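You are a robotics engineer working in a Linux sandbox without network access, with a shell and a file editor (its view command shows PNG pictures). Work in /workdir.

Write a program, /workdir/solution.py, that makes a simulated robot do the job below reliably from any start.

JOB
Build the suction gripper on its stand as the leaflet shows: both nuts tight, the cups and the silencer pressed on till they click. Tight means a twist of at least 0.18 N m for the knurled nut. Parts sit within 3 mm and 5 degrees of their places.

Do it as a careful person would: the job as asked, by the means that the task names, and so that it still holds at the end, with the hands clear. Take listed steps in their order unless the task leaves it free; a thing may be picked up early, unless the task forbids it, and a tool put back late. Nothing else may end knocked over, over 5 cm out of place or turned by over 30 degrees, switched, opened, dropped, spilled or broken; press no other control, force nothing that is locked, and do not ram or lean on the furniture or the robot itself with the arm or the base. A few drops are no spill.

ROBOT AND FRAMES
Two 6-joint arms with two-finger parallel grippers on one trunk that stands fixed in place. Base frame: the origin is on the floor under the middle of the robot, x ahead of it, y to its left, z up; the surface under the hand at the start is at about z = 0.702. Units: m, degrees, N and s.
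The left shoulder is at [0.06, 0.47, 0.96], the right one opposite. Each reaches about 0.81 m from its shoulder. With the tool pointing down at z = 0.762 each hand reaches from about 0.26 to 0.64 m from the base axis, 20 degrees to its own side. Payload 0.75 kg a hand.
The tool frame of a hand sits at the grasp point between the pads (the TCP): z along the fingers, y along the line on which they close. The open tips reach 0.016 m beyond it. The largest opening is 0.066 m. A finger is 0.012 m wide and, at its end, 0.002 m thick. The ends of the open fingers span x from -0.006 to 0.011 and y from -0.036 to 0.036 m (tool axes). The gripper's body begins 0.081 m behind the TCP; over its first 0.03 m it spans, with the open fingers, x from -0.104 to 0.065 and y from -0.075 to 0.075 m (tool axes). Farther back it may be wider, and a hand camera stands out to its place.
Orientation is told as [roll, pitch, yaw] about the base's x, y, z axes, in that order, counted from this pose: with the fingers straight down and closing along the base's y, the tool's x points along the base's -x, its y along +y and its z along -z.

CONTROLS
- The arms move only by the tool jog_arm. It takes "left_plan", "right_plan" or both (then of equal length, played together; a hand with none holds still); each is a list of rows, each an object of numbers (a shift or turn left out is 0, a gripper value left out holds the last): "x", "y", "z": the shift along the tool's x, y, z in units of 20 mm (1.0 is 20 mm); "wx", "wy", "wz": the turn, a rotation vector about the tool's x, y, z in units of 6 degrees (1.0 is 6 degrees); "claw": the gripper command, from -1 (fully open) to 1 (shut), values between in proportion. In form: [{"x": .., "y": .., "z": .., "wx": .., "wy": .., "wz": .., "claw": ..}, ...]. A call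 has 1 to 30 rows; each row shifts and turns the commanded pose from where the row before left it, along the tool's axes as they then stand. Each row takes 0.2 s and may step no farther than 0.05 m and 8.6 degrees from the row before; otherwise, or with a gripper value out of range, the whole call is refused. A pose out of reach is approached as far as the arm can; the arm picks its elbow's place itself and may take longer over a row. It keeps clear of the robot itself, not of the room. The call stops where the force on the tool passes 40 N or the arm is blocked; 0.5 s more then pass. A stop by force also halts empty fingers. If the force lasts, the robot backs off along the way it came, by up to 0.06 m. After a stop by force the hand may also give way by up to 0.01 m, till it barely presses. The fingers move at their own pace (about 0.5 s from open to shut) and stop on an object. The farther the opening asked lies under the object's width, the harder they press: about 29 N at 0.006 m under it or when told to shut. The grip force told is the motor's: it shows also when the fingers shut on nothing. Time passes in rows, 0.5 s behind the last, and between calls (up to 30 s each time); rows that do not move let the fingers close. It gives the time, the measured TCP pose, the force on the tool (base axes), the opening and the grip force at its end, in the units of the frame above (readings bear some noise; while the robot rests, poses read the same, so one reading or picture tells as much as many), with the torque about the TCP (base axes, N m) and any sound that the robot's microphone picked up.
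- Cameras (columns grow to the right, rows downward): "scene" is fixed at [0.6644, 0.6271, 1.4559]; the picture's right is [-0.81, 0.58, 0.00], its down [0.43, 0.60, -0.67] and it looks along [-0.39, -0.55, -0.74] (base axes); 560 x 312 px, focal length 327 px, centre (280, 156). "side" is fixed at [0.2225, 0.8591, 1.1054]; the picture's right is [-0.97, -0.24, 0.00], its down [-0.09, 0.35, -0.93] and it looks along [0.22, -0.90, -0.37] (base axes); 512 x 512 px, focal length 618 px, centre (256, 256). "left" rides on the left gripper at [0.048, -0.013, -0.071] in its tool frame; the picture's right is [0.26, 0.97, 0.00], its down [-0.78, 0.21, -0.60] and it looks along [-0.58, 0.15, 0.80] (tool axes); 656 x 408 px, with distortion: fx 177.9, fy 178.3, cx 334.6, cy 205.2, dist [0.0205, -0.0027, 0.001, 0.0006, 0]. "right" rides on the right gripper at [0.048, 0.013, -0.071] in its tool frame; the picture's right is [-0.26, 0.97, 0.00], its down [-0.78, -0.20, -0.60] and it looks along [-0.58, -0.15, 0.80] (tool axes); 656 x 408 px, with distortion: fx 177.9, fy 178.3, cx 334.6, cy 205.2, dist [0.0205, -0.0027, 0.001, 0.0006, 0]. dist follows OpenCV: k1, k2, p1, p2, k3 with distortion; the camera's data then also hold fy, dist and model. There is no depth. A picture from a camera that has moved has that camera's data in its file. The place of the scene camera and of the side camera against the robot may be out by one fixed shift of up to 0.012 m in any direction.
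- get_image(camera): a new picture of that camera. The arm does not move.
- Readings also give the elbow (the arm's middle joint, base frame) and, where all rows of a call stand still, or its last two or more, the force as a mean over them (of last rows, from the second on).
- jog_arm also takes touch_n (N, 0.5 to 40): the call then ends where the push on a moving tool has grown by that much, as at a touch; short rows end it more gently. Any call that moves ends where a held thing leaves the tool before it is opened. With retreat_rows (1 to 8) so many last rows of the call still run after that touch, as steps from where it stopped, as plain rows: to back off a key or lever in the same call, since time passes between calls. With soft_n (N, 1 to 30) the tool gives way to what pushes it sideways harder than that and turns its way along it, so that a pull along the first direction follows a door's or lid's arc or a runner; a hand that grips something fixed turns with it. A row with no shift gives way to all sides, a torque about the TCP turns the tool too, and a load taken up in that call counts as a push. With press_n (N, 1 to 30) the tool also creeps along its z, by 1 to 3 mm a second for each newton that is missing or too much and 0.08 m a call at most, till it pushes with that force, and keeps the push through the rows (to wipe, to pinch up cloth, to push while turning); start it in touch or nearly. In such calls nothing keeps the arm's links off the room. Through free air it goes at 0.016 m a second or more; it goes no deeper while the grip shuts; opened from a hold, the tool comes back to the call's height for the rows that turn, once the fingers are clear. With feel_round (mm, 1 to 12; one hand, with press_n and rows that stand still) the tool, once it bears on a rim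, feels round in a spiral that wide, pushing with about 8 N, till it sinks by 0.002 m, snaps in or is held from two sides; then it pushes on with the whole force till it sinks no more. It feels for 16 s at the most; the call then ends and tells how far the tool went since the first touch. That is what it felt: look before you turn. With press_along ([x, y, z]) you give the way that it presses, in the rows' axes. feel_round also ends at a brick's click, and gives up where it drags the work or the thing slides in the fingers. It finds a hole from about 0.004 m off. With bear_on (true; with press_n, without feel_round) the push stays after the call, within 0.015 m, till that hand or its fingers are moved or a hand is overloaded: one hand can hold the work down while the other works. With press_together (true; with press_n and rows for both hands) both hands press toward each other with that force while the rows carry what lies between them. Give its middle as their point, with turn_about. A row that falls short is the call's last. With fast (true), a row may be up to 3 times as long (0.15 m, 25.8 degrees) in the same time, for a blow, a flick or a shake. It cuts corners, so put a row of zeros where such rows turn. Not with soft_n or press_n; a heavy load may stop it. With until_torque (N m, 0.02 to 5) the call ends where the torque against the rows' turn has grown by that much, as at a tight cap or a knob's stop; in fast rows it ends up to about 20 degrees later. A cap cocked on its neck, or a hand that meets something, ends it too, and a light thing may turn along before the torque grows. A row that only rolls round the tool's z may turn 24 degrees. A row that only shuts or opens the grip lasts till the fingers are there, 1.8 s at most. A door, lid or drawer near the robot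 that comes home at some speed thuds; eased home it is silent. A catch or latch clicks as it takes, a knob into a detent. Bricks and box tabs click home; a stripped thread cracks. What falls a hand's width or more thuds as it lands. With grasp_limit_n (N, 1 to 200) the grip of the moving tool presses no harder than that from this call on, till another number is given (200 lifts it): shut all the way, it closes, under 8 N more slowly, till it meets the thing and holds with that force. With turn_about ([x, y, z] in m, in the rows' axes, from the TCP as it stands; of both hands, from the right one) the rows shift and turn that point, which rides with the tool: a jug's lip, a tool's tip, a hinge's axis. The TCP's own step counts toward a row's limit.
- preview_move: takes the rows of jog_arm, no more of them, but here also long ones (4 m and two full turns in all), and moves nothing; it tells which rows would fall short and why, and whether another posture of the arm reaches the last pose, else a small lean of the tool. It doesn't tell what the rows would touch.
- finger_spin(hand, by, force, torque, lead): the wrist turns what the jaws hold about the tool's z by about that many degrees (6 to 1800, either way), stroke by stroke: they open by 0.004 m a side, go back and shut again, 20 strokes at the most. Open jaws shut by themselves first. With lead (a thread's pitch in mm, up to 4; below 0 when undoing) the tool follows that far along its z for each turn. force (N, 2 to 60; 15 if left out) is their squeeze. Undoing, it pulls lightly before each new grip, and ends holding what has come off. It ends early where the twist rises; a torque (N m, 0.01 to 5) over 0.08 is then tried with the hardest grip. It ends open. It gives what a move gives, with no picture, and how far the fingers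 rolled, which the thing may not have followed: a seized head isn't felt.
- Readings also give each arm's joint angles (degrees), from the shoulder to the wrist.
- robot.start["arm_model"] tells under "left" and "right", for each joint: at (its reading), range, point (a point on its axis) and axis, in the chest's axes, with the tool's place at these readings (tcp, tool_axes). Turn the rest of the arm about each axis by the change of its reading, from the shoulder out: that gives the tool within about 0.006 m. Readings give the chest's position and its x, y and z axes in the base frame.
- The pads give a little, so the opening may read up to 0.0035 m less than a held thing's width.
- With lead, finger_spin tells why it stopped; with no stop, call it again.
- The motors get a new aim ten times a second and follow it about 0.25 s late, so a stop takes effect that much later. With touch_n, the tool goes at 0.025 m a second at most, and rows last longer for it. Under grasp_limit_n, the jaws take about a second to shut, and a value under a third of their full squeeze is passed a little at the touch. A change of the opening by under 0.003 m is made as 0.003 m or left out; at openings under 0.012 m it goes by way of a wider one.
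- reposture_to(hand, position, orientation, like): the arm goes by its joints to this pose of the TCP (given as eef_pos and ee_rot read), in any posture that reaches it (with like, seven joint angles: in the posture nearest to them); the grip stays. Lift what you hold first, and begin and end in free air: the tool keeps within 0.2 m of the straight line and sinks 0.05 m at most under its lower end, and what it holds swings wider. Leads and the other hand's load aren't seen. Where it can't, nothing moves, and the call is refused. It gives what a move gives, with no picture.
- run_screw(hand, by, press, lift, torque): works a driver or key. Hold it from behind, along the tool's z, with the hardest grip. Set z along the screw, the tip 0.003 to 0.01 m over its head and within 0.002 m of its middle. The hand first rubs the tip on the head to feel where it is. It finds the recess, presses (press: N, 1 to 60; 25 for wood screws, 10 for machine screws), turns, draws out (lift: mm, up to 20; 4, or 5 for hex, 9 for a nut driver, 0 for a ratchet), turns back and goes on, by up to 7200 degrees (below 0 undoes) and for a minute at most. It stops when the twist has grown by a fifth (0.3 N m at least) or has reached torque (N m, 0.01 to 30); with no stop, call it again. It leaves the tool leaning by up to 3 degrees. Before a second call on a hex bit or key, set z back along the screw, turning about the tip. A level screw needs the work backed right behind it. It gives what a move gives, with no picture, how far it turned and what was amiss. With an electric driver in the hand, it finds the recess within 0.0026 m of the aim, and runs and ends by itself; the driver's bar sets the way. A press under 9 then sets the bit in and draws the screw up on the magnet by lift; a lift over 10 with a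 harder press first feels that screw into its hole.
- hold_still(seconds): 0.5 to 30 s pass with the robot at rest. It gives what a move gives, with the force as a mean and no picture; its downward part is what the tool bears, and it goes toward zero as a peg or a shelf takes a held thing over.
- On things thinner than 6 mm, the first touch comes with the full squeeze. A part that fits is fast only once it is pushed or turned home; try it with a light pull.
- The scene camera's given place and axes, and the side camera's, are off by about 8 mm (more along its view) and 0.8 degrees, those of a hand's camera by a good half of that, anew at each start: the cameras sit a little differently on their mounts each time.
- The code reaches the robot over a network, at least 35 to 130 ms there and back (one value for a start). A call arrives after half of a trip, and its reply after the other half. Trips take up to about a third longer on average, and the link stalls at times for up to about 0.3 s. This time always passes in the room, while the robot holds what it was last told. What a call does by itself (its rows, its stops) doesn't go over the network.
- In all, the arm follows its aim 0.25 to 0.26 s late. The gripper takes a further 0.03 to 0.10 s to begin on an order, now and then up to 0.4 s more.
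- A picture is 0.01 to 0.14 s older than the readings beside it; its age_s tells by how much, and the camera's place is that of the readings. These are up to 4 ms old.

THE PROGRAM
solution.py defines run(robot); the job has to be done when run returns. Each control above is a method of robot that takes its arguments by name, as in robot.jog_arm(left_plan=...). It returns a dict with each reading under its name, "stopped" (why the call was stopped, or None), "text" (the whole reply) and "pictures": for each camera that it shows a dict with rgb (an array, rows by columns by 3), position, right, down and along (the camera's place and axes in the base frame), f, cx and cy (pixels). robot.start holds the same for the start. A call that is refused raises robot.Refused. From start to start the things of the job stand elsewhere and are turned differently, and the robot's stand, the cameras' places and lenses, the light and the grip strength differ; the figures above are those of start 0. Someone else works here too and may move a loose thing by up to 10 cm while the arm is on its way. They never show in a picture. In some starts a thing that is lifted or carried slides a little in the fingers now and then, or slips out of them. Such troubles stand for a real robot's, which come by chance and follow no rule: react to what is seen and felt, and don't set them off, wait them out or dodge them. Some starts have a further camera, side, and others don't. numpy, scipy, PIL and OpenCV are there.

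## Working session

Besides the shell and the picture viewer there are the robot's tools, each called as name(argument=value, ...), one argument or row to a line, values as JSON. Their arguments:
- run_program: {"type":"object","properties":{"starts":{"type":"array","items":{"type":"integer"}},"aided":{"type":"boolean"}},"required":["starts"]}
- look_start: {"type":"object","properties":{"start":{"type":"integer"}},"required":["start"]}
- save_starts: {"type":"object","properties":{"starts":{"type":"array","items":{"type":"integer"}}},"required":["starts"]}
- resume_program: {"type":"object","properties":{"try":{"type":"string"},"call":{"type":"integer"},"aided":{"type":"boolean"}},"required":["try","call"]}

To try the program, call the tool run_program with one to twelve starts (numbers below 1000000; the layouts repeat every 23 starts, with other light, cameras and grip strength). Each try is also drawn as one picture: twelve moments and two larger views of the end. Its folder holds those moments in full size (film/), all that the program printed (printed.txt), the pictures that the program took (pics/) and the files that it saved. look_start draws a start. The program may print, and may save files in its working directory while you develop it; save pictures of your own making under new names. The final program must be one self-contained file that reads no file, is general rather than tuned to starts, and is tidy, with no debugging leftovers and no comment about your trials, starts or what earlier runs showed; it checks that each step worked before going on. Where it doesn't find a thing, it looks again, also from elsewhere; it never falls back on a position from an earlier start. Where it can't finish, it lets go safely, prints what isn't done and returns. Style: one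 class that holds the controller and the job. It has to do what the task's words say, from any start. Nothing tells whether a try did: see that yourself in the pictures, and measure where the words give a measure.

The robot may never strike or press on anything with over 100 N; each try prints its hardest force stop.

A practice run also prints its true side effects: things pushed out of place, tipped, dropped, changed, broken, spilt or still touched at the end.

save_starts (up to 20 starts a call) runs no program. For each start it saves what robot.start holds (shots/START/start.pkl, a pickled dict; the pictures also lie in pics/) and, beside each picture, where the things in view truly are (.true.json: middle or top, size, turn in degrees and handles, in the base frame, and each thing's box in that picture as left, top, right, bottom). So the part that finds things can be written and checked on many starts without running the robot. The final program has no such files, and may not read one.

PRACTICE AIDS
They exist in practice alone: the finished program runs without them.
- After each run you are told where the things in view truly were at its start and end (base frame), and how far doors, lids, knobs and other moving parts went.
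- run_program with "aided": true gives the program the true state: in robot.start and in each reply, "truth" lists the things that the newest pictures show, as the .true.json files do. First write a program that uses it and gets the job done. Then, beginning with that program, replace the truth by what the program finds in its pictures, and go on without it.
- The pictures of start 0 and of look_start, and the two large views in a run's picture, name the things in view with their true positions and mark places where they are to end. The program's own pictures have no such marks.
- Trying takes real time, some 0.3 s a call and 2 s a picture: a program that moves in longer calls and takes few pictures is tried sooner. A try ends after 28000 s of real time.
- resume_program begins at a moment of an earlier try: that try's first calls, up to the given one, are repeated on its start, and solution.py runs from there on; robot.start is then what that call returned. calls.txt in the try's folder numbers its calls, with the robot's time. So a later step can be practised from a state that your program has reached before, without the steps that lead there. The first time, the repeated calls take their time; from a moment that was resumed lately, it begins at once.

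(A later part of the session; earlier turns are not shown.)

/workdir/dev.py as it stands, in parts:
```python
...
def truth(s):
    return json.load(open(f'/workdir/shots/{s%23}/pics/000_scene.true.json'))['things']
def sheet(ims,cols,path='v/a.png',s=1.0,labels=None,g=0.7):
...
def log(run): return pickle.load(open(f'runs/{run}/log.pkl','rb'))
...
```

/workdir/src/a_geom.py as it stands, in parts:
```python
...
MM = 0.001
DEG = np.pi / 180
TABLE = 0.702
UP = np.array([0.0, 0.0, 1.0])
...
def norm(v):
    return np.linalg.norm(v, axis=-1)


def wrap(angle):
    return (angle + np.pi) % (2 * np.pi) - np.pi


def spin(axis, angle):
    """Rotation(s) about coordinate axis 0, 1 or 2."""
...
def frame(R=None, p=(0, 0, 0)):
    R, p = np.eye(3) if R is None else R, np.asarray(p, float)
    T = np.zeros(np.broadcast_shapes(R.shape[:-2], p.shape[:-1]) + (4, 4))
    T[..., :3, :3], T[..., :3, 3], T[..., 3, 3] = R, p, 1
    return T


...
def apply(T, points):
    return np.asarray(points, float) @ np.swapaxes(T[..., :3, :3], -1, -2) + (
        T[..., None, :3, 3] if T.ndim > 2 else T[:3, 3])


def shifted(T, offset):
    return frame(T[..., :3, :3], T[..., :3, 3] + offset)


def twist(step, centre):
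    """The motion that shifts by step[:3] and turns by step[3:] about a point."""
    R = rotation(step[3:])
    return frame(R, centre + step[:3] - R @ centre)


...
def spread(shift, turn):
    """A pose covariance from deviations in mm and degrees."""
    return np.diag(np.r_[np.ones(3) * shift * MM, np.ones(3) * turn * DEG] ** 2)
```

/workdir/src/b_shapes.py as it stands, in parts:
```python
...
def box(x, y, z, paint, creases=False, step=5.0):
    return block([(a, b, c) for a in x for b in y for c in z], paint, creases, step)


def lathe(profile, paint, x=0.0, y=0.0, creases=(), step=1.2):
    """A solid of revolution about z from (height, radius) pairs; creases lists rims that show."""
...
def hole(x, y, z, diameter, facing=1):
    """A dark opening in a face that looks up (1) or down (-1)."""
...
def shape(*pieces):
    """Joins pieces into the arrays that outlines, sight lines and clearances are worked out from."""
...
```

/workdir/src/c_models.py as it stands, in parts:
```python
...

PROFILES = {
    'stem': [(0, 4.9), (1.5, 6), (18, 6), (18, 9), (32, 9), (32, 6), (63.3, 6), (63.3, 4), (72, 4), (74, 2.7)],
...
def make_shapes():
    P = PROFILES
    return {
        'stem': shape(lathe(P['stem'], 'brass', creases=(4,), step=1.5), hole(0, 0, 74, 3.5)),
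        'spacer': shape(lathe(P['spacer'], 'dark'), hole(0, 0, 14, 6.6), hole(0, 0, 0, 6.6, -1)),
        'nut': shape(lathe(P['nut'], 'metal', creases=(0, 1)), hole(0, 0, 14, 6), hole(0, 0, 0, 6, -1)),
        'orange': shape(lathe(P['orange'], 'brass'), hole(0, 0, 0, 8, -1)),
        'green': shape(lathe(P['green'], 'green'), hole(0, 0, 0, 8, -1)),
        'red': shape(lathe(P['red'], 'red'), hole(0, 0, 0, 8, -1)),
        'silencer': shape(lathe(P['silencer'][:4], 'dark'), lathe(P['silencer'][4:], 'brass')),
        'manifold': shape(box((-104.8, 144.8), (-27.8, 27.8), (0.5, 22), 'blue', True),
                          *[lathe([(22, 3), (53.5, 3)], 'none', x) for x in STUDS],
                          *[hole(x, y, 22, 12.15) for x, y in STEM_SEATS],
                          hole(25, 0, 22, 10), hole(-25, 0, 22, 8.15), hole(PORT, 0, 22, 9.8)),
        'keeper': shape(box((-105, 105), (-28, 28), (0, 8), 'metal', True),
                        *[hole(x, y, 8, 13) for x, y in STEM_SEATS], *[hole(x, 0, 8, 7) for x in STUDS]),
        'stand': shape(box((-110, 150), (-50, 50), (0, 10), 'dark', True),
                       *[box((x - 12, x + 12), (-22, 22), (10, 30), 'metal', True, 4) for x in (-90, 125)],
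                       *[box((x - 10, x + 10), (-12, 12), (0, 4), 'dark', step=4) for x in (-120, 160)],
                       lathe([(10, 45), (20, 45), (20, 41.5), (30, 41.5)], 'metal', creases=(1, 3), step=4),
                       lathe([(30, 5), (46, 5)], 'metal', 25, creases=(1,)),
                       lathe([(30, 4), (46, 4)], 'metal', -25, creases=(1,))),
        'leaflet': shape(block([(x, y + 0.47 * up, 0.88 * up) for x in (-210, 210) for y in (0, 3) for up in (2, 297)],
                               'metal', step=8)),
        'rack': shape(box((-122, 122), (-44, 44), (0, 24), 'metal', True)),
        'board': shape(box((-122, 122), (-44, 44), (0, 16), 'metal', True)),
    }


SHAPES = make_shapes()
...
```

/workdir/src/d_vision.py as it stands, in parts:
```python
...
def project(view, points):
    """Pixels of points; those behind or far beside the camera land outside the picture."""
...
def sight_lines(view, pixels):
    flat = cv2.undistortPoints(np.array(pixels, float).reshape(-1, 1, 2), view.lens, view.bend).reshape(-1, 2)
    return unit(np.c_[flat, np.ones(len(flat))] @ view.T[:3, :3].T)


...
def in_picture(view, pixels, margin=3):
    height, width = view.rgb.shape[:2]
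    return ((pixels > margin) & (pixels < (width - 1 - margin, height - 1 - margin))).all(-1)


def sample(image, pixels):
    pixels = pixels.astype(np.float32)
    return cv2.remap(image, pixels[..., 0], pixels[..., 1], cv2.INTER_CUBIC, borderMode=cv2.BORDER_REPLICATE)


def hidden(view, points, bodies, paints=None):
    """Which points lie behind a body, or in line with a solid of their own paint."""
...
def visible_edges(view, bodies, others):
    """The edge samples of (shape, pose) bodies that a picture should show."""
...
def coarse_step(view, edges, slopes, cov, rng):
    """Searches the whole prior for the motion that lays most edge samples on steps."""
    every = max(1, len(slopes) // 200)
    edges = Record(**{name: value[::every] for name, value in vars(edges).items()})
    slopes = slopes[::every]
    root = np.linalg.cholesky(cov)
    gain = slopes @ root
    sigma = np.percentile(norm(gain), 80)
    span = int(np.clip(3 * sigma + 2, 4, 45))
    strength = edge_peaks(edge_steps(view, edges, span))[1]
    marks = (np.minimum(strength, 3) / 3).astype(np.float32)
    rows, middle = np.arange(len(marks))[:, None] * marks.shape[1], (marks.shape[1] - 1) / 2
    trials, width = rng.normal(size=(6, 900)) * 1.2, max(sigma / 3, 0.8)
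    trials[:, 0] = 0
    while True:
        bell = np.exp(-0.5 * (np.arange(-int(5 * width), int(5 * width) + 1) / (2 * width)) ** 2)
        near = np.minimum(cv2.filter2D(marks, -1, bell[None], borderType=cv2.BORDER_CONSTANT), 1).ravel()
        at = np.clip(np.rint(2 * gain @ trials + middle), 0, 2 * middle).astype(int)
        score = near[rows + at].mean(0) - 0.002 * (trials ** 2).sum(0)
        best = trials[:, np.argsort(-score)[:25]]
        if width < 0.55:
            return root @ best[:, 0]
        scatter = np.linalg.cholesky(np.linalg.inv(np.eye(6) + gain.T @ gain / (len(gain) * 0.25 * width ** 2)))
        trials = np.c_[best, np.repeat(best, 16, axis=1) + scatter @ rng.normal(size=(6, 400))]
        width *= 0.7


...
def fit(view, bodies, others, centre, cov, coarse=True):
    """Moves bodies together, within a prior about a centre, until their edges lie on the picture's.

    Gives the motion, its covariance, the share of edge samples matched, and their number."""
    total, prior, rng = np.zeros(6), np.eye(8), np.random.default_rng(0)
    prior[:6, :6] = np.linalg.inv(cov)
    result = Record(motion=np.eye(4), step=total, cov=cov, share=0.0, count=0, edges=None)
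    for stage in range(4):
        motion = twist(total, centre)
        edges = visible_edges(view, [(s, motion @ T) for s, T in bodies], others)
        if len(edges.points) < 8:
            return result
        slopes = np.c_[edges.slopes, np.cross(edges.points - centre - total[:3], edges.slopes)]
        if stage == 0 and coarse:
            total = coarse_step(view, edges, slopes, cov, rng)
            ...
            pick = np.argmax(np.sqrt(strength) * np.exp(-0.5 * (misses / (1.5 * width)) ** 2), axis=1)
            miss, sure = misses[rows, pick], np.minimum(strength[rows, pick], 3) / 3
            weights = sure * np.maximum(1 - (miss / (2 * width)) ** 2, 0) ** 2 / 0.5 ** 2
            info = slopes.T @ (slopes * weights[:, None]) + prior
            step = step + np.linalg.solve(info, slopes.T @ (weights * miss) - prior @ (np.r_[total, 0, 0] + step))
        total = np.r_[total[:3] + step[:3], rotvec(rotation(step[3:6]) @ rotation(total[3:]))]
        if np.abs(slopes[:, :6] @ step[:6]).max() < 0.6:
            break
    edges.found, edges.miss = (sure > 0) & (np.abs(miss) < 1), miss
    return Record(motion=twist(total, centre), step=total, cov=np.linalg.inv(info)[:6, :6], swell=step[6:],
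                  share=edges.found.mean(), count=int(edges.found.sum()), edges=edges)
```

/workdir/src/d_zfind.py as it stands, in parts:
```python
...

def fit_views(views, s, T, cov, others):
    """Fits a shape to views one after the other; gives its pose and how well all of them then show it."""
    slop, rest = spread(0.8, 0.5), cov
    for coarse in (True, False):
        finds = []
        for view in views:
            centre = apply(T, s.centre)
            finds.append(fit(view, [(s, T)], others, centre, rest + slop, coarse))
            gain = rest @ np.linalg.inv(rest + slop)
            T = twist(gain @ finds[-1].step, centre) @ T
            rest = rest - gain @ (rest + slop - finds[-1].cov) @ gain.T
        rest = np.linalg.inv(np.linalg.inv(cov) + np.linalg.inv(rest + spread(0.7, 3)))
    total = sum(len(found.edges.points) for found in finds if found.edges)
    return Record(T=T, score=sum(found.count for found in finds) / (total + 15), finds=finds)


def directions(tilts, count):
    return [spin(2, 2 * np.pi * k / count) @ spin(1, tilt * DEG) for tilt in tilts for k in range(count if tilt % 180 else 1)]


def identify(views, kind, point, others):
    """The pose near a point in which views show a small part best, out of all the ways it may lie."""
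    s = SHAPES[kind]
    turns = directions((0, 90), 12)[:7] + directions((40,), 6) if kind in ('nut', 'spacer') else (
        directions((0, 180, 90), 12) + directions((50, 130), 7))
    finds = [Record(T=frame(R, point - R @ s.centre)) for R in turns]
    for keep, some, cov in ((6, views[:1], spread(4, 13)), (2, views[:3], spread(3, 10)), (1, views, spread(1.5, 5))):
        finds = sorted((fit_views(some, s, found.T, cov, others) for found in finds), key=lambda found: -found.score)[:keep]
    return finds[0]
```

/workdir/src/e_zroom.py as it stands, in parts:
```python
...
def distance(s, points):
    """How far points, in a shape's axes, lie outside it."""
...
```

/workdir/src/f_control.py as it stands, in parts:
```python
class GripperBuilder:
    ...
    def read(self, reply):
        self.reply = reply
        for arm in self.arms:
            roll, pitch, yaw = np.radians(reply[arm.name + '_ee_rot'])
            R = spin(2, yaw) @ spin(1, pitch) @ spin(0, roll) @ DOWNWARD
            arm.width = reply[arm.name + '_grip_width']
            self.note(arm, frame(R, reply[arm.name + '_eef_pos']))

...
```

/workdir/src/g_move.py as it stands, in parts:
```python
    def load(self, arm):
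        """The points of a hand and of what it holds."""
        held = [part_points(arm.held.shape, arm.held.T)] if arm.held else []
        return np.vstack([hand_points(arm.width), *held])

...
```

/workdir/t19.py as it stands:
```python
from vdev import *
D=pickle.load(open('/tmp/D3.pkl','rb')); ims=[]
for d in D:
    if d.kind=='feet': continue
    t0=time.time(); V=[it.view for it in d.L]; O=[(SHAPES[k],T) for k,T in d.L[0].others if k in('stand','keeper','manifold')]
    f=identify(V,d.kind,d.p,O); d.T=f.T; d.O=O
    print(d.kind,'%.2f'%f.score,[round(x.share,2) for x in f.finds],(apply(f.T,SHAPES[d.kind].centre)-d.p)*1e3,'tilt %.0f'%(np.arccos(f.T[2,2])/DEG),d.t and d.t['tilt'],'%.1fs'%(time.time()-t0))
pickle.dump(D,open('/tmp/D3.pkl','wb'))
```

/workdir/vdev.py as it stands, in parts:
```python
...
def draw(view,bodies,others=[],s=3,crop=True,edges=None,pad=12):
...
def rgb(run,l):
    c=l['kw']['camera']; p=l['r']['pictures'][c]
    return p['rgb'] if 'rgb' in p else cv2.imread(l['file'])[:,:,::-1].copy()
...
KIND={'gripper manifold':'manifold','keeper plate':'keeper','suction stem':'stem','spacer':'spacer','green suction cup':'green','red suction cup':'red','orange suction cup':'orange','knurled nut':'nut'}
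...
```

View /workdir/v/a.png

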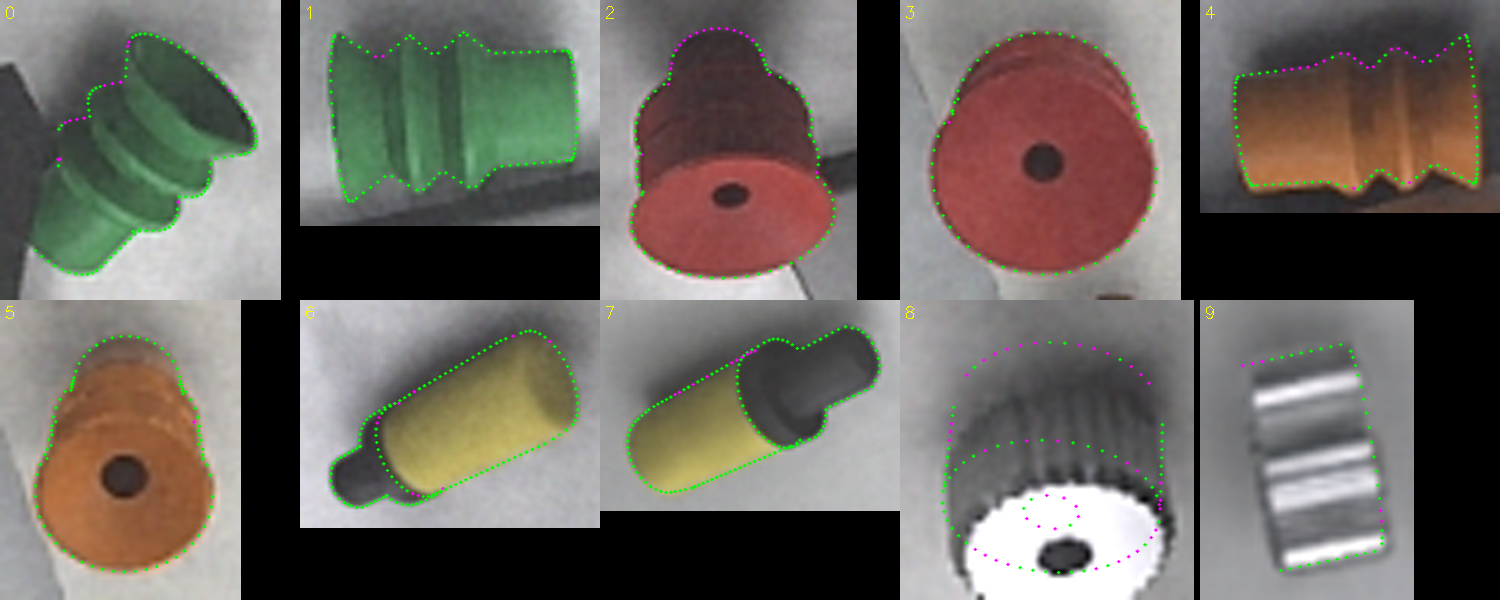

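```bash
cd /workdir; python3 - <<'E'
s=open('src/c_models.py').read()
a=s.index("PROFILES = {"); b=s.index("        'manifold': shape(")
s=s[:a]+'''CUPS = {'green': (-50, 12, 'green'), 'red': (0, 15, 'red'), 'orange': (50, 10.5, 'brass')}


def cup(lip, paint):
    profile = [(0, 7.8), (10.6, 8), (14.6, lip - 1), (18.6, lip - 3.8), (22.2, lip - 1), (26.5, lip - 3.8), (32, lip)]
    return shape(lathe(profile, paint), hole(0, 0, 0, 8.3, -1))


def make_shapes():
    stem = [(0, 4.9), (1.5, 6), (18, 6), (18, 9), (32, 9), (32, 6), (63.3, 6), (63.3, 4), (72, 4), (74, 2.7)]
    return {
        **{kind: cup(lip, paint) for kind, (_, lip, paint) in CUPS.items()},
        'stem': shape(lathe(stem, 'brass', creases=(4,), step=1.5), hole(0, 0, 74, 3.5)),
        'spacer': shape(lathe([(0, 9), (14, 9)], 'dark'), hole(0, 0, 14, 6.6), hole(0, 0, 0, 6.6, -1)),
        'nut': shape(lathe([(0, 12.7), (14, 12.7)], 'metal', creases=(0, 1), step=2),
                     *[hole(0, 0, 14, 6.2), hole(0, 0, 0, 6.2, -1)] * 3),
        'silencer': shape(lathe([(0, 3.9), (1.5, 4.9), (14, 4.9), (14, 8.4), (18, 8.4)], 'dark'),
                          lathe([(18, 8.1), (45.5, 8.1), (47, 7.5)], 'brass')),
'''+s[b:]
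open('src/c_models.py','w').write(s)
E
cat > t21.py <<'E'
from vdev import *
D=pickle.load(open('/tmp/D3.pkl','rb')); ims=[]
for d in D:
    if d.kind!='nut' or .3<d.p[0]<.34: continue
    V=[it.view for it in d.L]
    for v,it in zip(V,d.L): pass
    f=identify(V,d.kind,d.p,d.O); print(f.score,[round(float(x.share),2) for x in f.finds],apply(f.T,SHAPES['nut'].centre)*1e3,np.arccos(f.T[2,2])/DEG)
    ims+=[draw(v,None,s=330,edges=x.edges,pad=8) for v,x in zip(V,f.finds)]
sheet(ims,4,g=1)
E
python3 t21.py
```

```text
0.7619047619047619 [0.76, 0.82, 0.86, 0.81] [260.3  -82.54 708.74] 88.65009489308531
0.7988165680473372 [0.85, 0.8, 0.86, 0.84] [ 400.65 -251.52  714.38] 85.64274827356473
```

View /workdir/v/a.png

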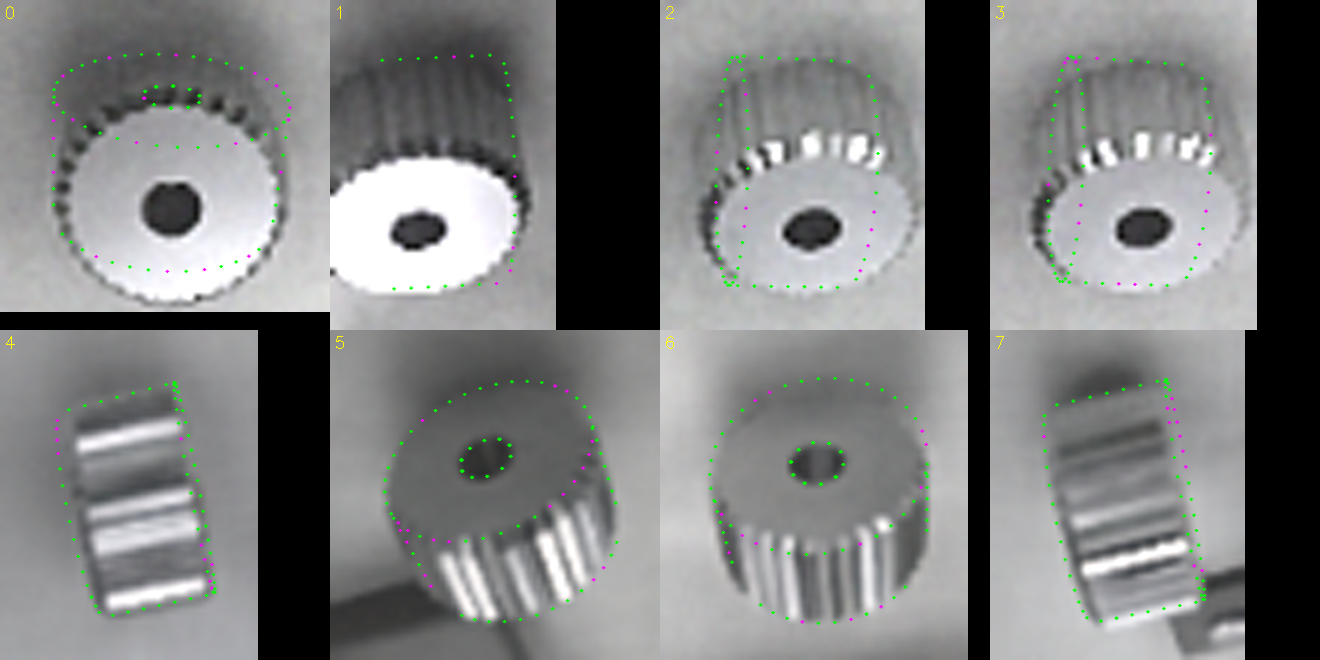

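```bash
cd /workdir; python3 - <<'E'
s=open('src/d_vision.py').read()
s=s.replace("marks = (np.minimum(strength, 3) / 3).astype(np.float32)","marks = np.sqrt(np.minimum(strength, 8) / 8).astype(np.float32)")
s=s.replace("share=0.0, count=0, edges=None)","share=0.0, count=0, merit=0.0, edges=None)")
s=s.replace("""    edges.found, edges.miss = (sure > 0) & (np.abs(miss) < 1), miss
""","""    edges.found, edges.miss = (sure > 0) & (np.abs(miss) < 1), miss
    strength = np.minimum(strength, 10)
    merit = np.log((1 + edges.found * strength[rows, pick]) / (1.3 + strength.sum(1) / 5)).sum()
""")
s=s.replace("count=int(edges.found.sum()), edges=edges)","count=int(edges.found.sum()), merit=merit, edges=edges)")
open('src/d_vision.py','w').write(s)
s=open('src/d_zfind.py').read()
s=s.replace("score=sum(found.count for found in finds) / (total + 15), finds=finds)","score=sum(found.merit for found in finds) / len(views), quality=sum(found.merit for found in finds) / (total + 15), finds=finds)")
open('src/d_zfind.py','w').write(s)
s=open('src/c_models.py').read()
s=s.replace("lathe([(0, 12.7), (14, 12.7)], 'metal', creases=(0, 1), step=2)","lathe([(0, 11.7), (1, 12.8), (13, 12.8), (14, 11.7)], 'metal', creases=(0, 3), step=2)")
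open('src/c_models.py','w').write(s)
E
sed -i "s/print(d.kind,'%.2f'%f.score,\[round(x.share,2)/print(d.kind,'%.0f %.2f'%(f.score,f.quality),[round(float(x.share),2)/" t19.py; python3 t19.py; python3 t21.py
```

```text
green 76 0.65 [0.96, 0.9, 0.93, 0.99] [ 1.49 -3.27  0.41] tilt 86 87 1.0s
green 67 0.64 [0.98, 0.93, 0.92, 0.87] [ 3.29 -3.47  0.3 ] tilt 87 87 1.2s
red 63 0.66 [0.98, 0.77, 0.98, 0.81] [ 3.78 -4.61 -0.02] tilt 0 0 1.1s
red 72 0.78 [1.0, 0.98, 1.0, 0.96] [ 1.43 -3.42 -0.2 ] tilt 0 0 0.9s
orange 69 0.77 [1.0, 0.9, 1.0, 1.0] [ 2.43 -4.13 -0.3 ] tilt 87 87 1.0s
orange 114 1.03 [1.0, 0.97, 0.99, 1.0] [ 1.41 -4.61 -0.9 ] tilt 0 0 1.0s
nut 78 0.68 [0.96, 0.95, 0.99, 0.99] [ 2.86 -0.94 -1.79] tilt 2 None 0.6s
silencer 104 0.74 [0.92, 0.96, 0.98, 0.91] [11.5   2.5   1.86] tilt 90 None 1.1s
green 53 0.45 [0.81, 0.78, 0.85, 0.81] [ 3.77  2.24 -3.35] tilt 88 87 0.9s
green 87 0.69 [1.0, 0.94, 0.98] [ 0.96 -0.19  1.  ] tilt 118 117 0.9s
red 64 0.72 [1.0, 0.92, 1.0, 0.94] [ 4.61 -1.3  -0.07] tilt 0 0 1.1s
red 52 0.64 [1.0, 0.81, 0.95] [2.63 1.19 0.13] tilt 1 0 0.9s
orange 100 0.84 [0.99, 0.99, 0.96, 0.99] [ 3.57  1.33 -0.56] tilt 88 87 1.0s
orange 77 0.64 [0.98, 0.98, 0.94, 0.76] [ 4.45 -0.4  -0.29] tilt 86 87 1.2s
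nut -15 -0.21 [0.19, 0.25, 0.06, 0.06] [ 5.91 -6.11  1.81] tilt 85 None 0.8s
nut 40 0.53 [1.0, 0.81, 0.92, 0.85] [ 2.66  2.82 -0.29] tilt 90 None 0.7s
silencer 122 0.88 [0.93, 1.0, 0.99] [ 3.6  -1.69  0.87] tilt 91 None 1.0s
78.30202 [0.96, 0.95, 0.99, 0.99] [262.86 -83.94 707.21] 1.7732855482767733
40.188343 [1.0, 0.81, 0.92, 0.85] [ 400.66 -252.18  714.71] 89.50663017534964
```

```bash
cd /workdir; cat > t22.py <<'E'
from vdev import *
D=pickle.load(open('/tmp/D3.pkl','rb')); d=[d for d in D if d.kind=='feet'][0]; ims=[]
def flat(v,T,z,x0,x1,y0,y1,res):
    X,Y=np.meshgrid(np.arange(x0,x1,res),np.arange(y1,y0,-res)); P=apply(T,np.stack([X,Y,0*X+z],-1).reshape(-1,3)*MM).reshape(X.shape+(3,)); uv=project(v,P)
    im=np.clip(sample(v.rgb,uv)*190*in_picture(v,uv)[...,None],0,255).astype(np.uint8)
    for x in range(-140,141,10):
        for y in range(-60,61,10): cv2.circle(im,(int((x-x0)/res),int((y1-y)/res)),1+(x%50==0 and y%50==0),(255,255,0),-1)
    return im
for it in d.L[:6]:
    K=[T for k,T in it.others if k=='keeper'][0]; ims.append(flat(it.view,K,0,-130,130,-60,60,.4))
sheet(ims,2,g=.8)
D2=pickle.load(open('/tmp/D2.pkl','rb')); print(type(D2),list(D2)[:12] if isinstance(D2,dict) else len(D2)); x=D2[1] if isinstance(D2,dict) else D2[0]; print(vars(x).keys()); print([(v.tag,np.round(v.T[:3,3],2),np.round(v.T[:3,2],1)) for v in x.V]); print(x.things[:1],x.T if not isinstance(x.T,list) else x.T[:1])
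E
python3 t22.py | cut -c1-1500
```

```text
<class 'dict'> [1, 2, 4, 5, 6, 7, 8, 9, 10, 11]
dict_keys(['V', 'things', 'T'])
[('start', array([0.37, 0.34, 1.11]), array([ 0.6,  0.1, -0.8])), ('start', array([ 0.3 , -0.04,  1.04]), array([ 0.5, -0.2, -0.8])), ('s', array([ 0.26, -0.41,  0.98]), array([ 0.4, -0.1, -0.9])), ('s', array([0.26, 0.41, 0.98]), array([ 0.5,  0.1, -0.9])), ('s', array([ 0.27, -0.12,  0.98]), array([ 0.4, -0.2, -0.9])), ('s', array([ 0.42, -0.07,  0.95]), array([ 0.5, -0.2, -0.9])), ('c', array([ 0.38, -0.06,  0.92]), array([ 0.4,  0.3, -0.9])), ('s', array([ 0.48, -0.3 ,  0.98]), array([ 0.4, -0.1, -0.9])), ('s', array([0.26, 0.12, 0.97]), array([ 0.5,  0.1, -0.9])), ('s', array([0.45, 0.15, 0.97]), array([ 0.4,  0.1, -0.9])), ('c', array([0.4 , 0.13, 0.93]), array([ 0.4, -0.3, -0.9])), ('s', array([0.47, 0.41, 0.97]), array([ 0.5,  0.1, -0.9]))]
[namespace(kind='manifold', shape=namespace(rims=array([[-0.1 , -0.03,  0.  , ..., -1.  ,  0.  ,  1.  ],
       [-0.1 , -0.03,  0.  , ..., -1.  ,  0.  ,  1.  ],
       [-0.09, -0.03,  0.  , ..., -1.  ,  0.  ,  1.  ],
       ...,
       [ 0.09, -0.  ,  0.05, ...,  1.  ,  8.  ,  0.  ],
       [ 0.09, -0.  ,  0.05, ...,  1.  ,  8.  ,  0.  ],
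       [ 0.09, -0.  ,  0.05, ...,  1.  ,  8.  ,  0.  ]], shape=(316, 14)), flanks=array([[ 0.02,  0.  ,  1.  ,  0.  , -0.09,  0.  ,  8.  ],
       [ 0.02,  0.  ,  1.  ,  0.  , -0.09,  0.  ,  8.  ],
       [ 0.03,  0.  ,  1.  ,  0.  , -0.09,  0.  ,  8.  ],
       [ 0.03,  0.  ,  1.  ,  0.  , -0.09,  0.  ,  8.  ],
       [ 0.03,  0.  ,  1.  ,  0.  , -0.09,  0.  ,  8.  ],
       [ 0.03,  0.  ,  1.  ,  0.  , -0.09,  0.  ,  8.  ],
       [ 0.03,  0.  ,  1.  ,  0.  , -0.09,  0.  ,  8.  ],
       [ 0.03,  0.  ,  1.  ,  0.  , -0.09,  0.  ,  8.  ],
       [ 0.03,  0.  ,  1.  ,  0.  , -0.09,  0.  ,  8.  ],
       [ 0.03,  0.  ,  1.  ,  0.  , -0.09,  0.  ,  8.  ],
       [ 0.03,  0.  ,  1.  ,  0.  , -0.09,  0.  ,  8.  ],
       [ 0.04,  0.  ,  1.  ,  0.  , -0.09,  0.  ,  8.  ],
       [ 0.04,  0.  ,  1.  ,  0.  , -0.09,  0.  ,  8.  ],
       [ 0.04,  0.  ,  1.  ,  0.  , -0.09,  0.  ,  8.  ],
       [ 0.04,  0.  ,  1.  ,  0.  , -0.09,  0.  ,  8.  ],
       [ 0.04,  0.  ,  1.  ,  0.  , -0.09,  0.  ,  8.  ],
       [ 0.04,  0.  ,  1.  ,  0.  , -0.09,  0.  ,  8.  ],
       [ 0.04,  0.  ,  1.  ,  0.  , -0.09,  0.  ,  8.  ],
       [ 0.04,  0.  ,  1.  ,  0.  , -0.09,  0.  ,  8.  ],
       [ 0.05,  0.  ,  1.  ,  0.  , -0.09,  0.  ,  8.  ],
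       [ 0.05,  0.  ,  1.  ,  0.  , -0.09,  0.  ,  8.  ],
       [ 0.05,  0.  ,  1.  ,  0.  , -0.09,  0.  ,  8.  ],
       [ 0.05,  0.  ,  1.  ,  0.  , -0.09,  0.  ,  8.  ],
       [ 0.05,  0.  ,  1.  ,  0.  , -0.09,  0.  ,  8.  ],
       [ 0.05,  0.  ,  1.  ,  0.  , -0.09,  0.  ,  8.  ],
       [ 0.05,  0.  ,  1.  ,  0.  , -0.09,  0.  ,  8.  ],
       [ 0.02,  0.  ,  1.  ,  0.  ,  0.09,  0.  ,  8.  ],
       [ 0.02,  0.  ,  1.  ,  0.  ,  0.09,  0.  ,  8.  ],
       [ 0.03,  0.  ,  1.  ,  0.  ,  0.09,  0.  ,  8.  ],
       [ 0.03,  0.  ,  1.  ,  0.  ,  0.09,  0.  ,  8.  ],
       [ 0.03,  0.  ,  1.  ,  0.  ,  0.09,  0.  ,  8.  ],
       [ 0.03,  0.  ,  1.  ,  0.  ,  0.09,  0.  ,  8.  ],
       [ 0.03,  0.  ,  1.  ,  0.  ,  0.09,  0.  ,  8.  ],
       [ 0.03,  0.  ,  1.  ,  0.  ,  0.09,  0.  ,  8.  ],
       [ 0.03,  0.  ,  1.  ,  0.  ,  0.09,  0.  ,  8.  ],
       [ 0.03,  0.  ,  1.  ,  0.  ,  0.09,  0.  ,  8.  ],
       [ 0.03,  0.  ,  1.  ,  0.  ,  0.09,  0.  ,  8.  ],
       [ 0.04,  0.  ,  1.  ,  0.  ,  0.09,  0.  ,  8.  ],
       [ 0.04,  0.  ,  1.  ,  0.  ,  0.09,  0.  ,  8.  ],
       [ 0.04,  0.  ,  1.  ,  0.  ,  0.09,  0.  ,  8.  ],
       [ 0.04,  0.  ,  1.  ,  0.  ,  0.09,  0.  ,  8.  ],
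       [ 0.04,  0.  ,  1.  ,  0.  ,  0.09,  0.  ,  8.  ],
       [ 0.04,  0.  ,  1.  ,  0.  ,  0.09,  0.  ,  8.  ],
       [ 0.04,  0.  ,  1.  ,  0.  ,  0.09,  0.  ,  8.  ],
       [ 0.04,  0.  ,  1.  ,  0.  ,  0.09,  0.  ,  8.  ],
       [ 0.05,  0.  ,  1.  ,  0.  ,  0.09,  0.  ,  8.  ],
       [ 0.05,  0.  ,  1.  ,  0.  ,  0.09,  0.  ,  8.  ],
       [ 0.05,  0.  ,  1.  ,  0.  ,  0.09,  0.  ,  8.  ],
       [ 0.05,  0.  ,  1.  ,  0.  ,  0.09,  0.  ,  8.  ],
       [ 0.05,  0.  ,  1.  ,  0.  ,  0.09,  0.  ,  8.  ],
       [ 0.05,  0.  ,  1.  ,  0.  ,  0.09,  0.  ,  8.  ],
       [ 0.05,  0.  ,  1.  ,  0.  ,  0.09,  0.  ,  8.  ]]), holes=array([[-0.04,  0.02,  0.02, ...,  0.  ,  0.  ,  1.  ],
       [-0.04,  0.02,  0.02, ...,  0.  ,  0.  ,  1.  ],
       [-0.05,  0.02,  0.02, ...,  0.  ,  0.  ,  1.  ],
       ...,
       [ 0.13, -0.  ,  0.02, ...,  0.  ,  0.  ,  1.  ],
       [ 0.13, -0.  ,  0.02, ...,  0.  ,  0.  ,  1.  ],
       [ 0.13, -0.  ,  0.02, ...,  0.  ,  0.  ,  1.  ]], shape=(158, 12)), cones=array([[ 0.02,  0.05,  0.  ,  0.  , -0.09,  0.  ,  8.  ],
       [ 0.02,  0.05,  0.  ,  0.  ,  0.09,  0.  ,  8.  ]]), blocks=[namespace(planes=array([[-1.  ,  0.  ,  0.  ,  0.1 ],
       [ 1.  , -0.  , -0.  ,  0.14],
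       [ 0.  , -1.  , -0.  ,  0.03],
       [-0.  ,  1.  ,  0.  ,  0.03],
       [ 0.  ,  0.  , -1.  , -0.  ],
       [-0.  , -0.  ,  1.  ,  0.02]]), corners=array([[-0.1 , -0.03,  0.  ],
       [-0.1 , -0.03,  0.02],
       [-0.1 ,  0.03,  0.  ],
       [-0.1 ,  0.03,  0.02],
       [ 0.14, -0.03,  0.  ],
       [ 0.14, -0.03,  0.02],
       [ 0.14,  0.03,  0.  ],
       [ 0.14,  0.03,  0.02]]), rims=[array([-0.1 , -0.03,  0.  ,  1.  ,  0.  ,  0.  ,  0.  , -1.  , -0.  ,  0.  ,  0.  , -1.  ,  0.  ,  1.  ]), array([-0.1 , -0.03,  0.  ,  1.  ,  0.  ,  0.  ,  0.  , -1.  , -0.  ,  0.  ,  0.  , -1.  ,  0.  ,  1.  ]), array([-0.09, -0.03,  0.  ,  1.  ,  0.  ,  0.  ,  0.  , -1.  , -0.  ,  0.  ,  0.  , -1.  ,  0.  ,  1.  ]), array([-0.09, -0.03,  0.  ,  1.  ,  0.  ,  0.  ,  0.  , -1.  , -0.  ,  0.  ,  0.  , -1.  ,  0.  ,  1.  ]), array([-0.08, -0.03,  0.  ,  1.  ,  0.  ,  0.  ,  0.  , -1.  , -0.  ,  0.  ,  0.  , -1.  ,  0.  ,  1.  ]), array([-0.08, -0.03,  0.  ,  1.  ,  0.  ,  0.  ,  0.  , -1.  , -0.  ,  0.  ,  0.  , -1.  ,  0.  ,  1.  ]), array([-0.07, -0.03,  0.  ,  1.  ,  0.  ,  0.  ,  0.  , -1.  , -0.  ,  0.  ,  0.  , -1.  ,  0.  ,  1.  ]), array([-0.07, -0.03,  0.  ,  1.  ,  0.  ,  0.  ,  0.  , -1.  , -0.  ,  0.  ,  0.  , -1.  ,  0.  ,  1.  ]), array([-0.06, -0.03,  0.  ,  1.  ,  0.  ,  0.  ,  0.  , -1.  , -0.  ,  0.  ,  0.  , -1.  ,  0.  ,  1.  ]), array([-0.06, -0.03,  0.  ,  1.  ,  0.  ,  0.  ,  0.  , -1.  , -0.  ,  0.  ,  0.  , -1.  ,  0.  ,  1.  ]), array([-0.05, -0.03,  0.  ,  1.  ,  0.  ,  0.  ,  0.  , -1.  , -0.  ,  0.  ,  0.  , -1.  ,  0.  ,  1.  ]), array([-0.05, -0.03,  0.  ,  1.  ,  0.  ,  0.  ,  0.  , -1.  , -0.  ,  0.  ,  0.  , -1.  ,  0.  ,  1.  ]), array([-0.04, -0.03,  0.  ,  1.  ,  0.  ,  0.  ,  0.  , -1.  , -0.  ,  0.  ,  0.  , -1.  ,  0.  ,  1.  ]), array([-0.04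, -0.03,  0.  ,  1.  ,  0.  ,  0.  ,  0.  , -1.  , -0.  ,  
       [ 0.05,  1.  , -0.  ,  0.23],
       [ 0.  ,  0.  ,  1.  ,  0.7 ],
       [ 0.  ,  0.  ,  0.  ,  1.  ]]), holder=None, seat=None, lost=False, slots=array([36, 37, 38, 39, 40, 41]))] {'stand': array([[-0.01,  1.  ,  0.  ,  0.5 ],
       [-1.  , -0.01,  0.  ,  0.07],
       [ 0.  ,  0.  ,  1.  ,  0.7 ],
       [ 0.  ,  0.  ,  0.  ,  1.  ]]), 'board': array([[-1.  , -0.01,  0.  ,  0.49],
       [ 0.01, -1.  ,  0.  , -0.28],
       [ 0.  ,  0.  ,  1.  ,  0.7 ],
       [ 0.  ,  0.  ,  0.  ,  1.  ]]), 'rack': array([[ 1.  ,  0.05,  0.  ,  0.46],
       [-0.05,  1.  ,  0.  ,  0.38],
       [ 0.  ,  0.  ,  1.  ,  0.7 ],
       [ 0.  ,  0.  ,  0.  ,  1.  ]])}
```

View /workdir/v/a.png

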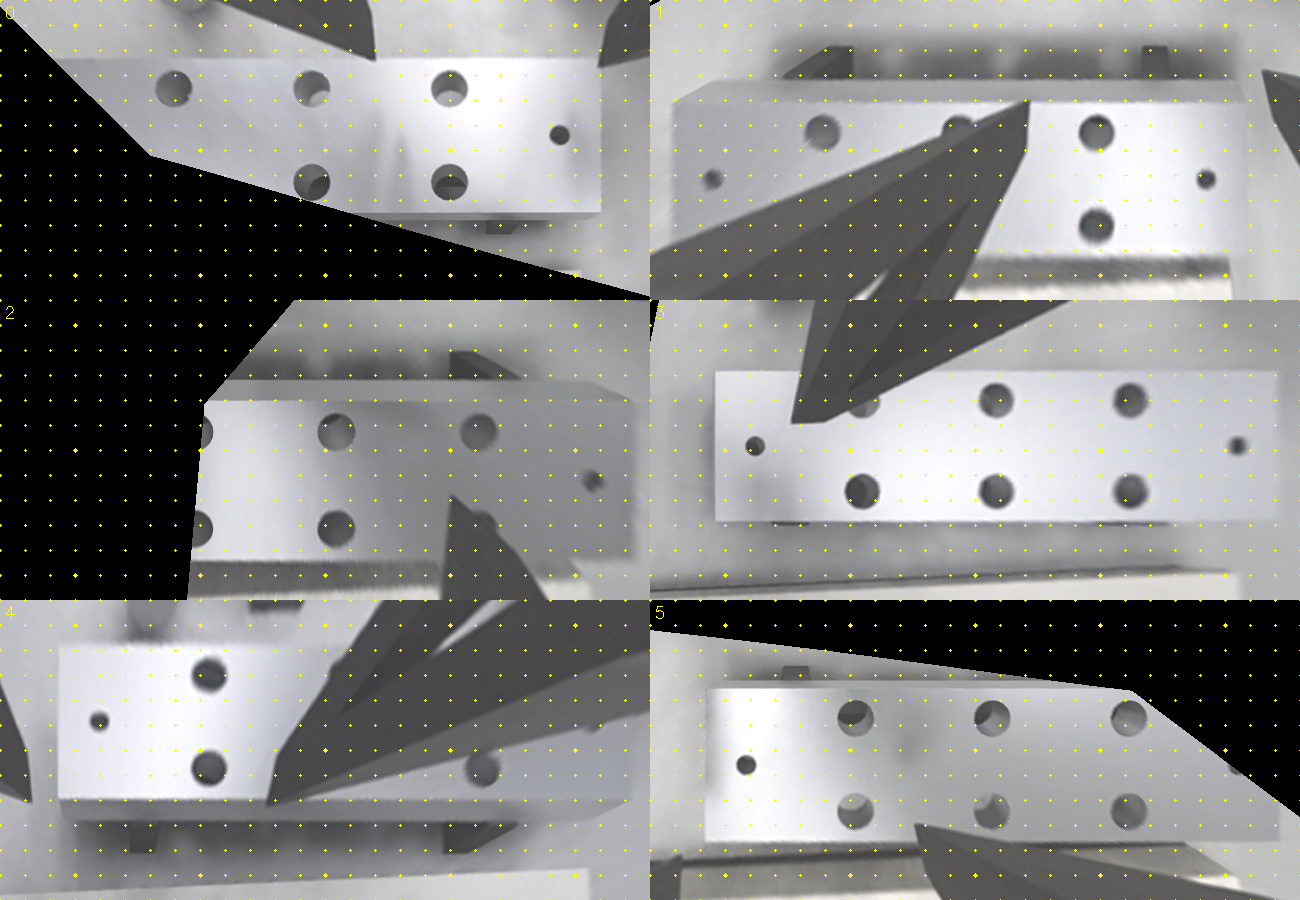

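```bash
cd /workdir; cat > t23.py <<'E'
from vdev import *
D2=pickle.load(open('/tmp/D2.pkl','rb')); D3=pickle.load(open('/tmp/D3.pkl','rb')); H={}
def hs(v,p,r=2):
    u=project(v,np.array(p))
    if not in_picture(v,u,8) or hidden(v,np.array([p]),[(s,v.T@T) for s,T in v.blinds])[0] or norm(p-v.T[:3,3])>.4: return []
    u=np.rint(u).astype(int); hsv=cv2.cvtColor(cv2.GaussianBlur(v.rgb.astype(np.float32),(0,0),.8),cv2.COLOR_RGB2HSV)[u[1]-r:u[1]+r+1,u[0]-r:u[0]+r+1].reshape(-1,3); hsv[:,0]=(hsv[:,0]+60)%360-60
    return list(hsv[hsv[:,1]>.15])
for n,x in D2.items():
    for t in truth(n):
        k=KIND[t['name']]
        if k in('green','red','orange','stem'):
            for v in x.V: H.setdefault(k,[]).extend(hs(v,np.array(t['centre']),1))
for d in D3:
    if d.kind=='silencer':
        for it in d.L: H.setdefault(d.kind,[]).extend(hs(it.view,apply(d.T,(0,0,.032)),4))
for k,v in H.items(): print(k,len(v),np.percentile(v,[2,10,50,90,98],axis=0).T.round(2).tolist())
E
python3 t23.py
```

```text
stem 1853 [[35.27, 36.36, 38.04, 39.35, 40.07], [0.33, 0.39, 0.47, 0.52, 0.54], [0.57, 0.63, 0.71, 0.8, 0.88]]
green 665 [[127.16, 129.11, 131.64, 133.96, 135.56], [0.3, 0.36, 0.39, 0.41, 0.43], [0.48, 0.54, 0.64, 0.76, 0.82]]
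red 765 [[-1.69, -0.86, 1.23, 2.45, 2.93], [0.38, 0.44, 0.51, 0.57, 0.59], [0.43, 0.55, 0.71, 0.91, 0.98]]
orange 648 [[20.88, 23.18, 24.79, 25.73, 26.15], [0.45, 0.58, 0.63, 0.67, 0.68], [0.66, 0.79, 0.95, 1.11, 1.16]]
silencer 502 [[49.55, 50.61, 51.67, 52.72, 53.31], [0.3, 0.43, 0.46, 0.48, 0.48], [0.59, 0.73, 0.91, 1.09, 1.12]]
```

```bash
cd /workdir; python3 - <<'E'
s=open('src/d_zfind.py').read()
a=s.index("def fit_views")
s=s[:a]+'''def fit_views(views, s, T, cov, others):
    """Fits a shape to views one after the other; gives its pose and how well they then show it."""
    slop, rest = spread(0.8, 0.5), cov
    for coarse in (True, False):
        finds = []
        for view in views:
            centre = apply(T, s.centre)
            finds.append(fit(view, [(s, T)], others, centre, rest + slop, coarse))
            gain = rest @ np.linalg.inv(rest + slop)
            T = twist(gain @ finds[-1].step, centre) @ T
            rest = rest - gain @ (rest + slop - finds[-1].cov) @ gain.T
        rest = np.linalg.inv(np.linalg.inv(cov) + np.linalg.inv(rest + spread(0.7, 3)))
    merit, count = sum(found.merit for found in finds), sum(len(found.edges.points) for found in finds if found.edges)
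    return Record(T=T, merit=merit, quality=merit / (count + 30), finds=finds)


def directions(tilts, count):
    return [spin(2, 2 * np.pi * k / count) @ spin(1, tilt * DEG)
            for tilt in tilts for k in range(count if tilt % 180 else 1)]


def identify(views, kind, point, others):
    """The pose near a point in which views show a small part best, out of all the ways it may lie."""
    s = SHAPES[kind]
    turns = directions((0, 90), 12)[:7] + directions((35,), 5) if kind in RINGS else (
        directions((0, 180, 90), 12) + directions((50, 130), 7))
    finds = [Record(T=frame(R, point - R @ s.centre)) for R in turns]
    for keep, some, shift, turn in ((6, views[:1], 4, 13), (2, views[:3], 3, 10), (1, views, 1.5, 5)):
        tried = []
        for found in finds:
            cov, axis = spread(shift, turn), found.T[:3, 2]
            cov[:3, :3] += np.outer(axis, axis) * (shift / 16 * s.radius) ** 2
            tried.append(fit_views(some, s, found.T, cov, others))
        finds = sorted(tried, key=lambda found: -found.merit)[:keep]
    return finds[0]


def covered(view, bodies):
    """A mask of the pixels that bodies cover, with a small margin."""
    height, width = view.rgb.shape[:2]
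    pixels = np.stack(np.meshgrid(np.arange(1, width, 3), np.arange(1, height, 3)), -1)
    mask = hidden(view, view.T[:3, 3] + sight_lines(view, pixels), bodies).reshape(pixels.shape[:2])
    return cv2.resize(cv2.dilate(mask.astype(np.uint8), np.ones((3, 3))), (width, height)) > 0


def clues(view, kind, bodies):
    """How much each pixel hints at a part that is not yet known: by its hue, or else by edges left unexplained."""
    soft = cv2.GaussianBlur(view.rgb.astype(np.float32), (0, 0), 0.8)
    if kind in HUES:
        hue, saturation, value = cv2.split(cv2.cvtColor(soft, cv2.COLOR_RGB2HSV))
        hints = (np.abs(wrap((hue - HUES[kind]) * DEG)) < 7 * DEG) & (saturation > 0.2) & (value > 0.1)
    else:
        grey = np.log(np.maximum(soft.max(2), 0.1))
        hints = np.clip(np.hypot(cv2.Sobel(grey, -1, 0, 1), cv2.Sobel(grey, -1, 1, 0)) / 0.5 - 0.2, 0, 1)
        for pixel in visible_edges(view, bodies, []).pixels if bodies else ():
            cv2.circle(hints, pixel.round().astype(int).tolist(), 4, 0, -1)
    hints = hints * ~covered(view, [(s, T) for s, T in bodies if not s.blocks]) * ~view.blind
    return cv2.GaussianBlur(hints.astype(np.float32), (0, 0), 4)


def showing(views, point, bodies):
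    """The views that show a point, the nearest first."""
    near = sorted(views, key=lambda view: norm(view.T[:3, 3] - point))
    return [view for view in near if norm(view.T[:3, 3] - point) < 0.45 and in_picture(view, project(view, point), 8)
            and not hidden(view, point[None], bodies + [(s, view.T @ T) for s, T in view.blinds])[0]]


def search(views, kind, count, places, bodies, tries):
    """Looks for small parts of a kind at those of the places (rows of level grids) where views agree on a hint."""
    weights, pixels, results = [], [project(view, places) for view in views], []
    for view, at in zip(views, pixels):
        view.blind = covered(view, [(s, view.T @ T) for s, T in view.blinds])
        shown = in_picture(view, at) & (sample(view.blind.astype(np.float32), at) < 0.5)
        weights.append(shown * np.clip(0.45 - norm(places - view.T[:3, 3]), 0, 0.2))
    free = np.ones(places.shape[:2], bool)
    for s, T in bodies:
        near = norm(places - apply(T, s.centre)) < s.radius + 0.01
        free[near] &= distance(s, (places[near] - T[:3, 3]) @ T[:3, :3]) > 2 * MM
    score = None
    for _ in range(tries):
        if score is None:
            score = sum(w * sample(clues(view, kind, bodies), at) for view, at, w in zip(views, pixels, weights))
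            score /= sum(weights) + 0.15
        best = np.unravel_index((score * free).argmax(), free.shape)
        if len(results) == count or (score * free)[best] < 0.04:
            break
        free &= norm((places - places[best]) * (1, 1, 0.7)) > 0.016
        some = showing(views, places[best] + 4 * MM * UP, [body for body in bodies if body[0].blocks])[:4]
        found = identify(some, kind, places[best], bodies) if len(some) > 1 else None
        if found and TRACE: print('    ', kind, places[best] * 1e3, '%.2f' % score[best], len(some), 'q %.2f m %.0f' % (found.quality, found.merit), apply(found.T, SHAPES[kind].centre) * 1e3, 'tilt %.0f' % (np.arccos(found.T[2, 2]) / DEG))
        if found and found.quality > 0.3:
            results.append(found)
            bodies, score = bodies + [(SHAPES[kind], found.T)], None
    return results
'''
open('src/d_zfind.py','w').write(s)
s=open('src/c_models.py').read()
s=s.replace("\n\n\ndef cup(lip","\nRINGS = ('spacer', 'nut')\nHUES = {'red': 1, 'orange': 24.5, 'stem': 38, 'silencer': 51.5, 'green': 131}\nTRACE = False\n\n\ndef cup(lip")
s=s.replace("""        'rack': shape(""","""        'feet': shape(*[box((x - 7, x + 7), (-29, 29), (0, 14), 'dark') for x in (-69, 69)]),
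        'rack': shape(""")
open('src/c_models.py','w').write(s)
E
cat > t24.py <<'E'
from vdev import *
import vdev; vdev.TRACE=len(sys.argv)>2
D2=pickle.load(open('/tmp/D2.pkl','rb'))
for n in eval(sys.argv[1]):
    x=D2[n]; V=[v for v in x.V]; B=[(SHAPES[t.kind],t.T) for t in x.things]+[(SHAPES[k],T) for k,T in x.T.items()]
    K=[t.T for t in x.things if t.kind=='keeper'][0]; B+=[(SHAPES['feet'],shifted(K,-UP*.014)),(SHAPES['leaflet'],x.T['stand']@frame(None,(0,.115,0)))]
    sx=x.T['stand'][0,3]
    P=np.stack(np.meshgrid(TABLE+np.array([.008,.018,.028,.04,.052]),np.arange(sx-.2,sx+.17,.004),np.arange(-.56,.58,.004),indexing='ij'),-1)[...,[1,2,0]]; P=P.reshape(-1,P.shape[2],3)
    tr=[(KIND[t['name']],np.array(t['centre']),t['tilt']) for t in truth(n)]; out=[]; t0=time.time()
    for kind,c in(('stem',6),('green',2),('red',2),('orange',2),('silencer',1),('spacer',2),('nut',2)):
        R=search(V,kind,c,P,B,c+6 if kind in HUES else 14); o=[]
        for f in R:
            B.append((SHAPES[kind],f.T)); m=apply(f.T,SHAPES[kind].centre); c_=[t for t in tr if t[0]==kind]; tilt=np.arccos(f.T[2,2])/DEG
            if c_: t=min(c_,key=lambda t:norm(t[1]-m)); o.append('%.2f/%.0f/%.0f'%(f.quality,norm(t[1]-m)*1e3,tilt-t[2]))
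            else: o.append('%.2f %s %.0f'%(f.quality,(m*1e3).astype(int),tilt))
        out.append(kind+('' if len(R)==c else ' MISSING')+' '+' '.join(o))
    print(n,'%.0fs'%(time.time()-t0),' | '.join(out))
E
python3 t24.py "[1,2,4]"
```

```text
1 26s stem 0.74/1/1 0.76/2/0 0.81/2/1 0.82/1/0 0.75/2/1 0.72/23/178 | green 0.74/2/-0 0.63/4/-2 | red 0.41/10/137 0.59/4/0 | orange 0.84/3/-1 0.93/2/0 | silencer 0.84 [601 494 706] 93 | spacer 0.88/2/1 0.37/219/81 | nut 0.78 [ 313 -181  707] 1 0.37 [596  22 739] 41
2 34s stem MISSING 0.41/3/1 0.66/5/3 0.47/4/1 0.47/5/1 0.31/10/4 | green 0.73/2/-1 0.79/2/-2 | red 0.88/2/1 0.42/15/168 | orange 0.92/2/-2 0.90/3/-1 | silencer 0.77 [622 372 716] 83 | spacer 0.40/622/101 0.67/4/2 | nut 0.65 [ 652 -193  763] 35 0.80 [ 321 -197  707] 3
4 25s stem 0.77/1/0 0.68/1/0 0.82/1/0 0.62/24/177 0.64/4/0 0.72/4/1 | green 0.57/3/4 0.67/3/-1 | red 0.70/2/1 0.55/15/168 | orange 0.71/2/4 0.84/2/0 | silencer 0.77 [513 164 716] 111 | spacer 0.79/2/99 0.55/354/83 | nut 0.39 [598 122 753] 102 0.71 [ 362 -100  705] 3
```

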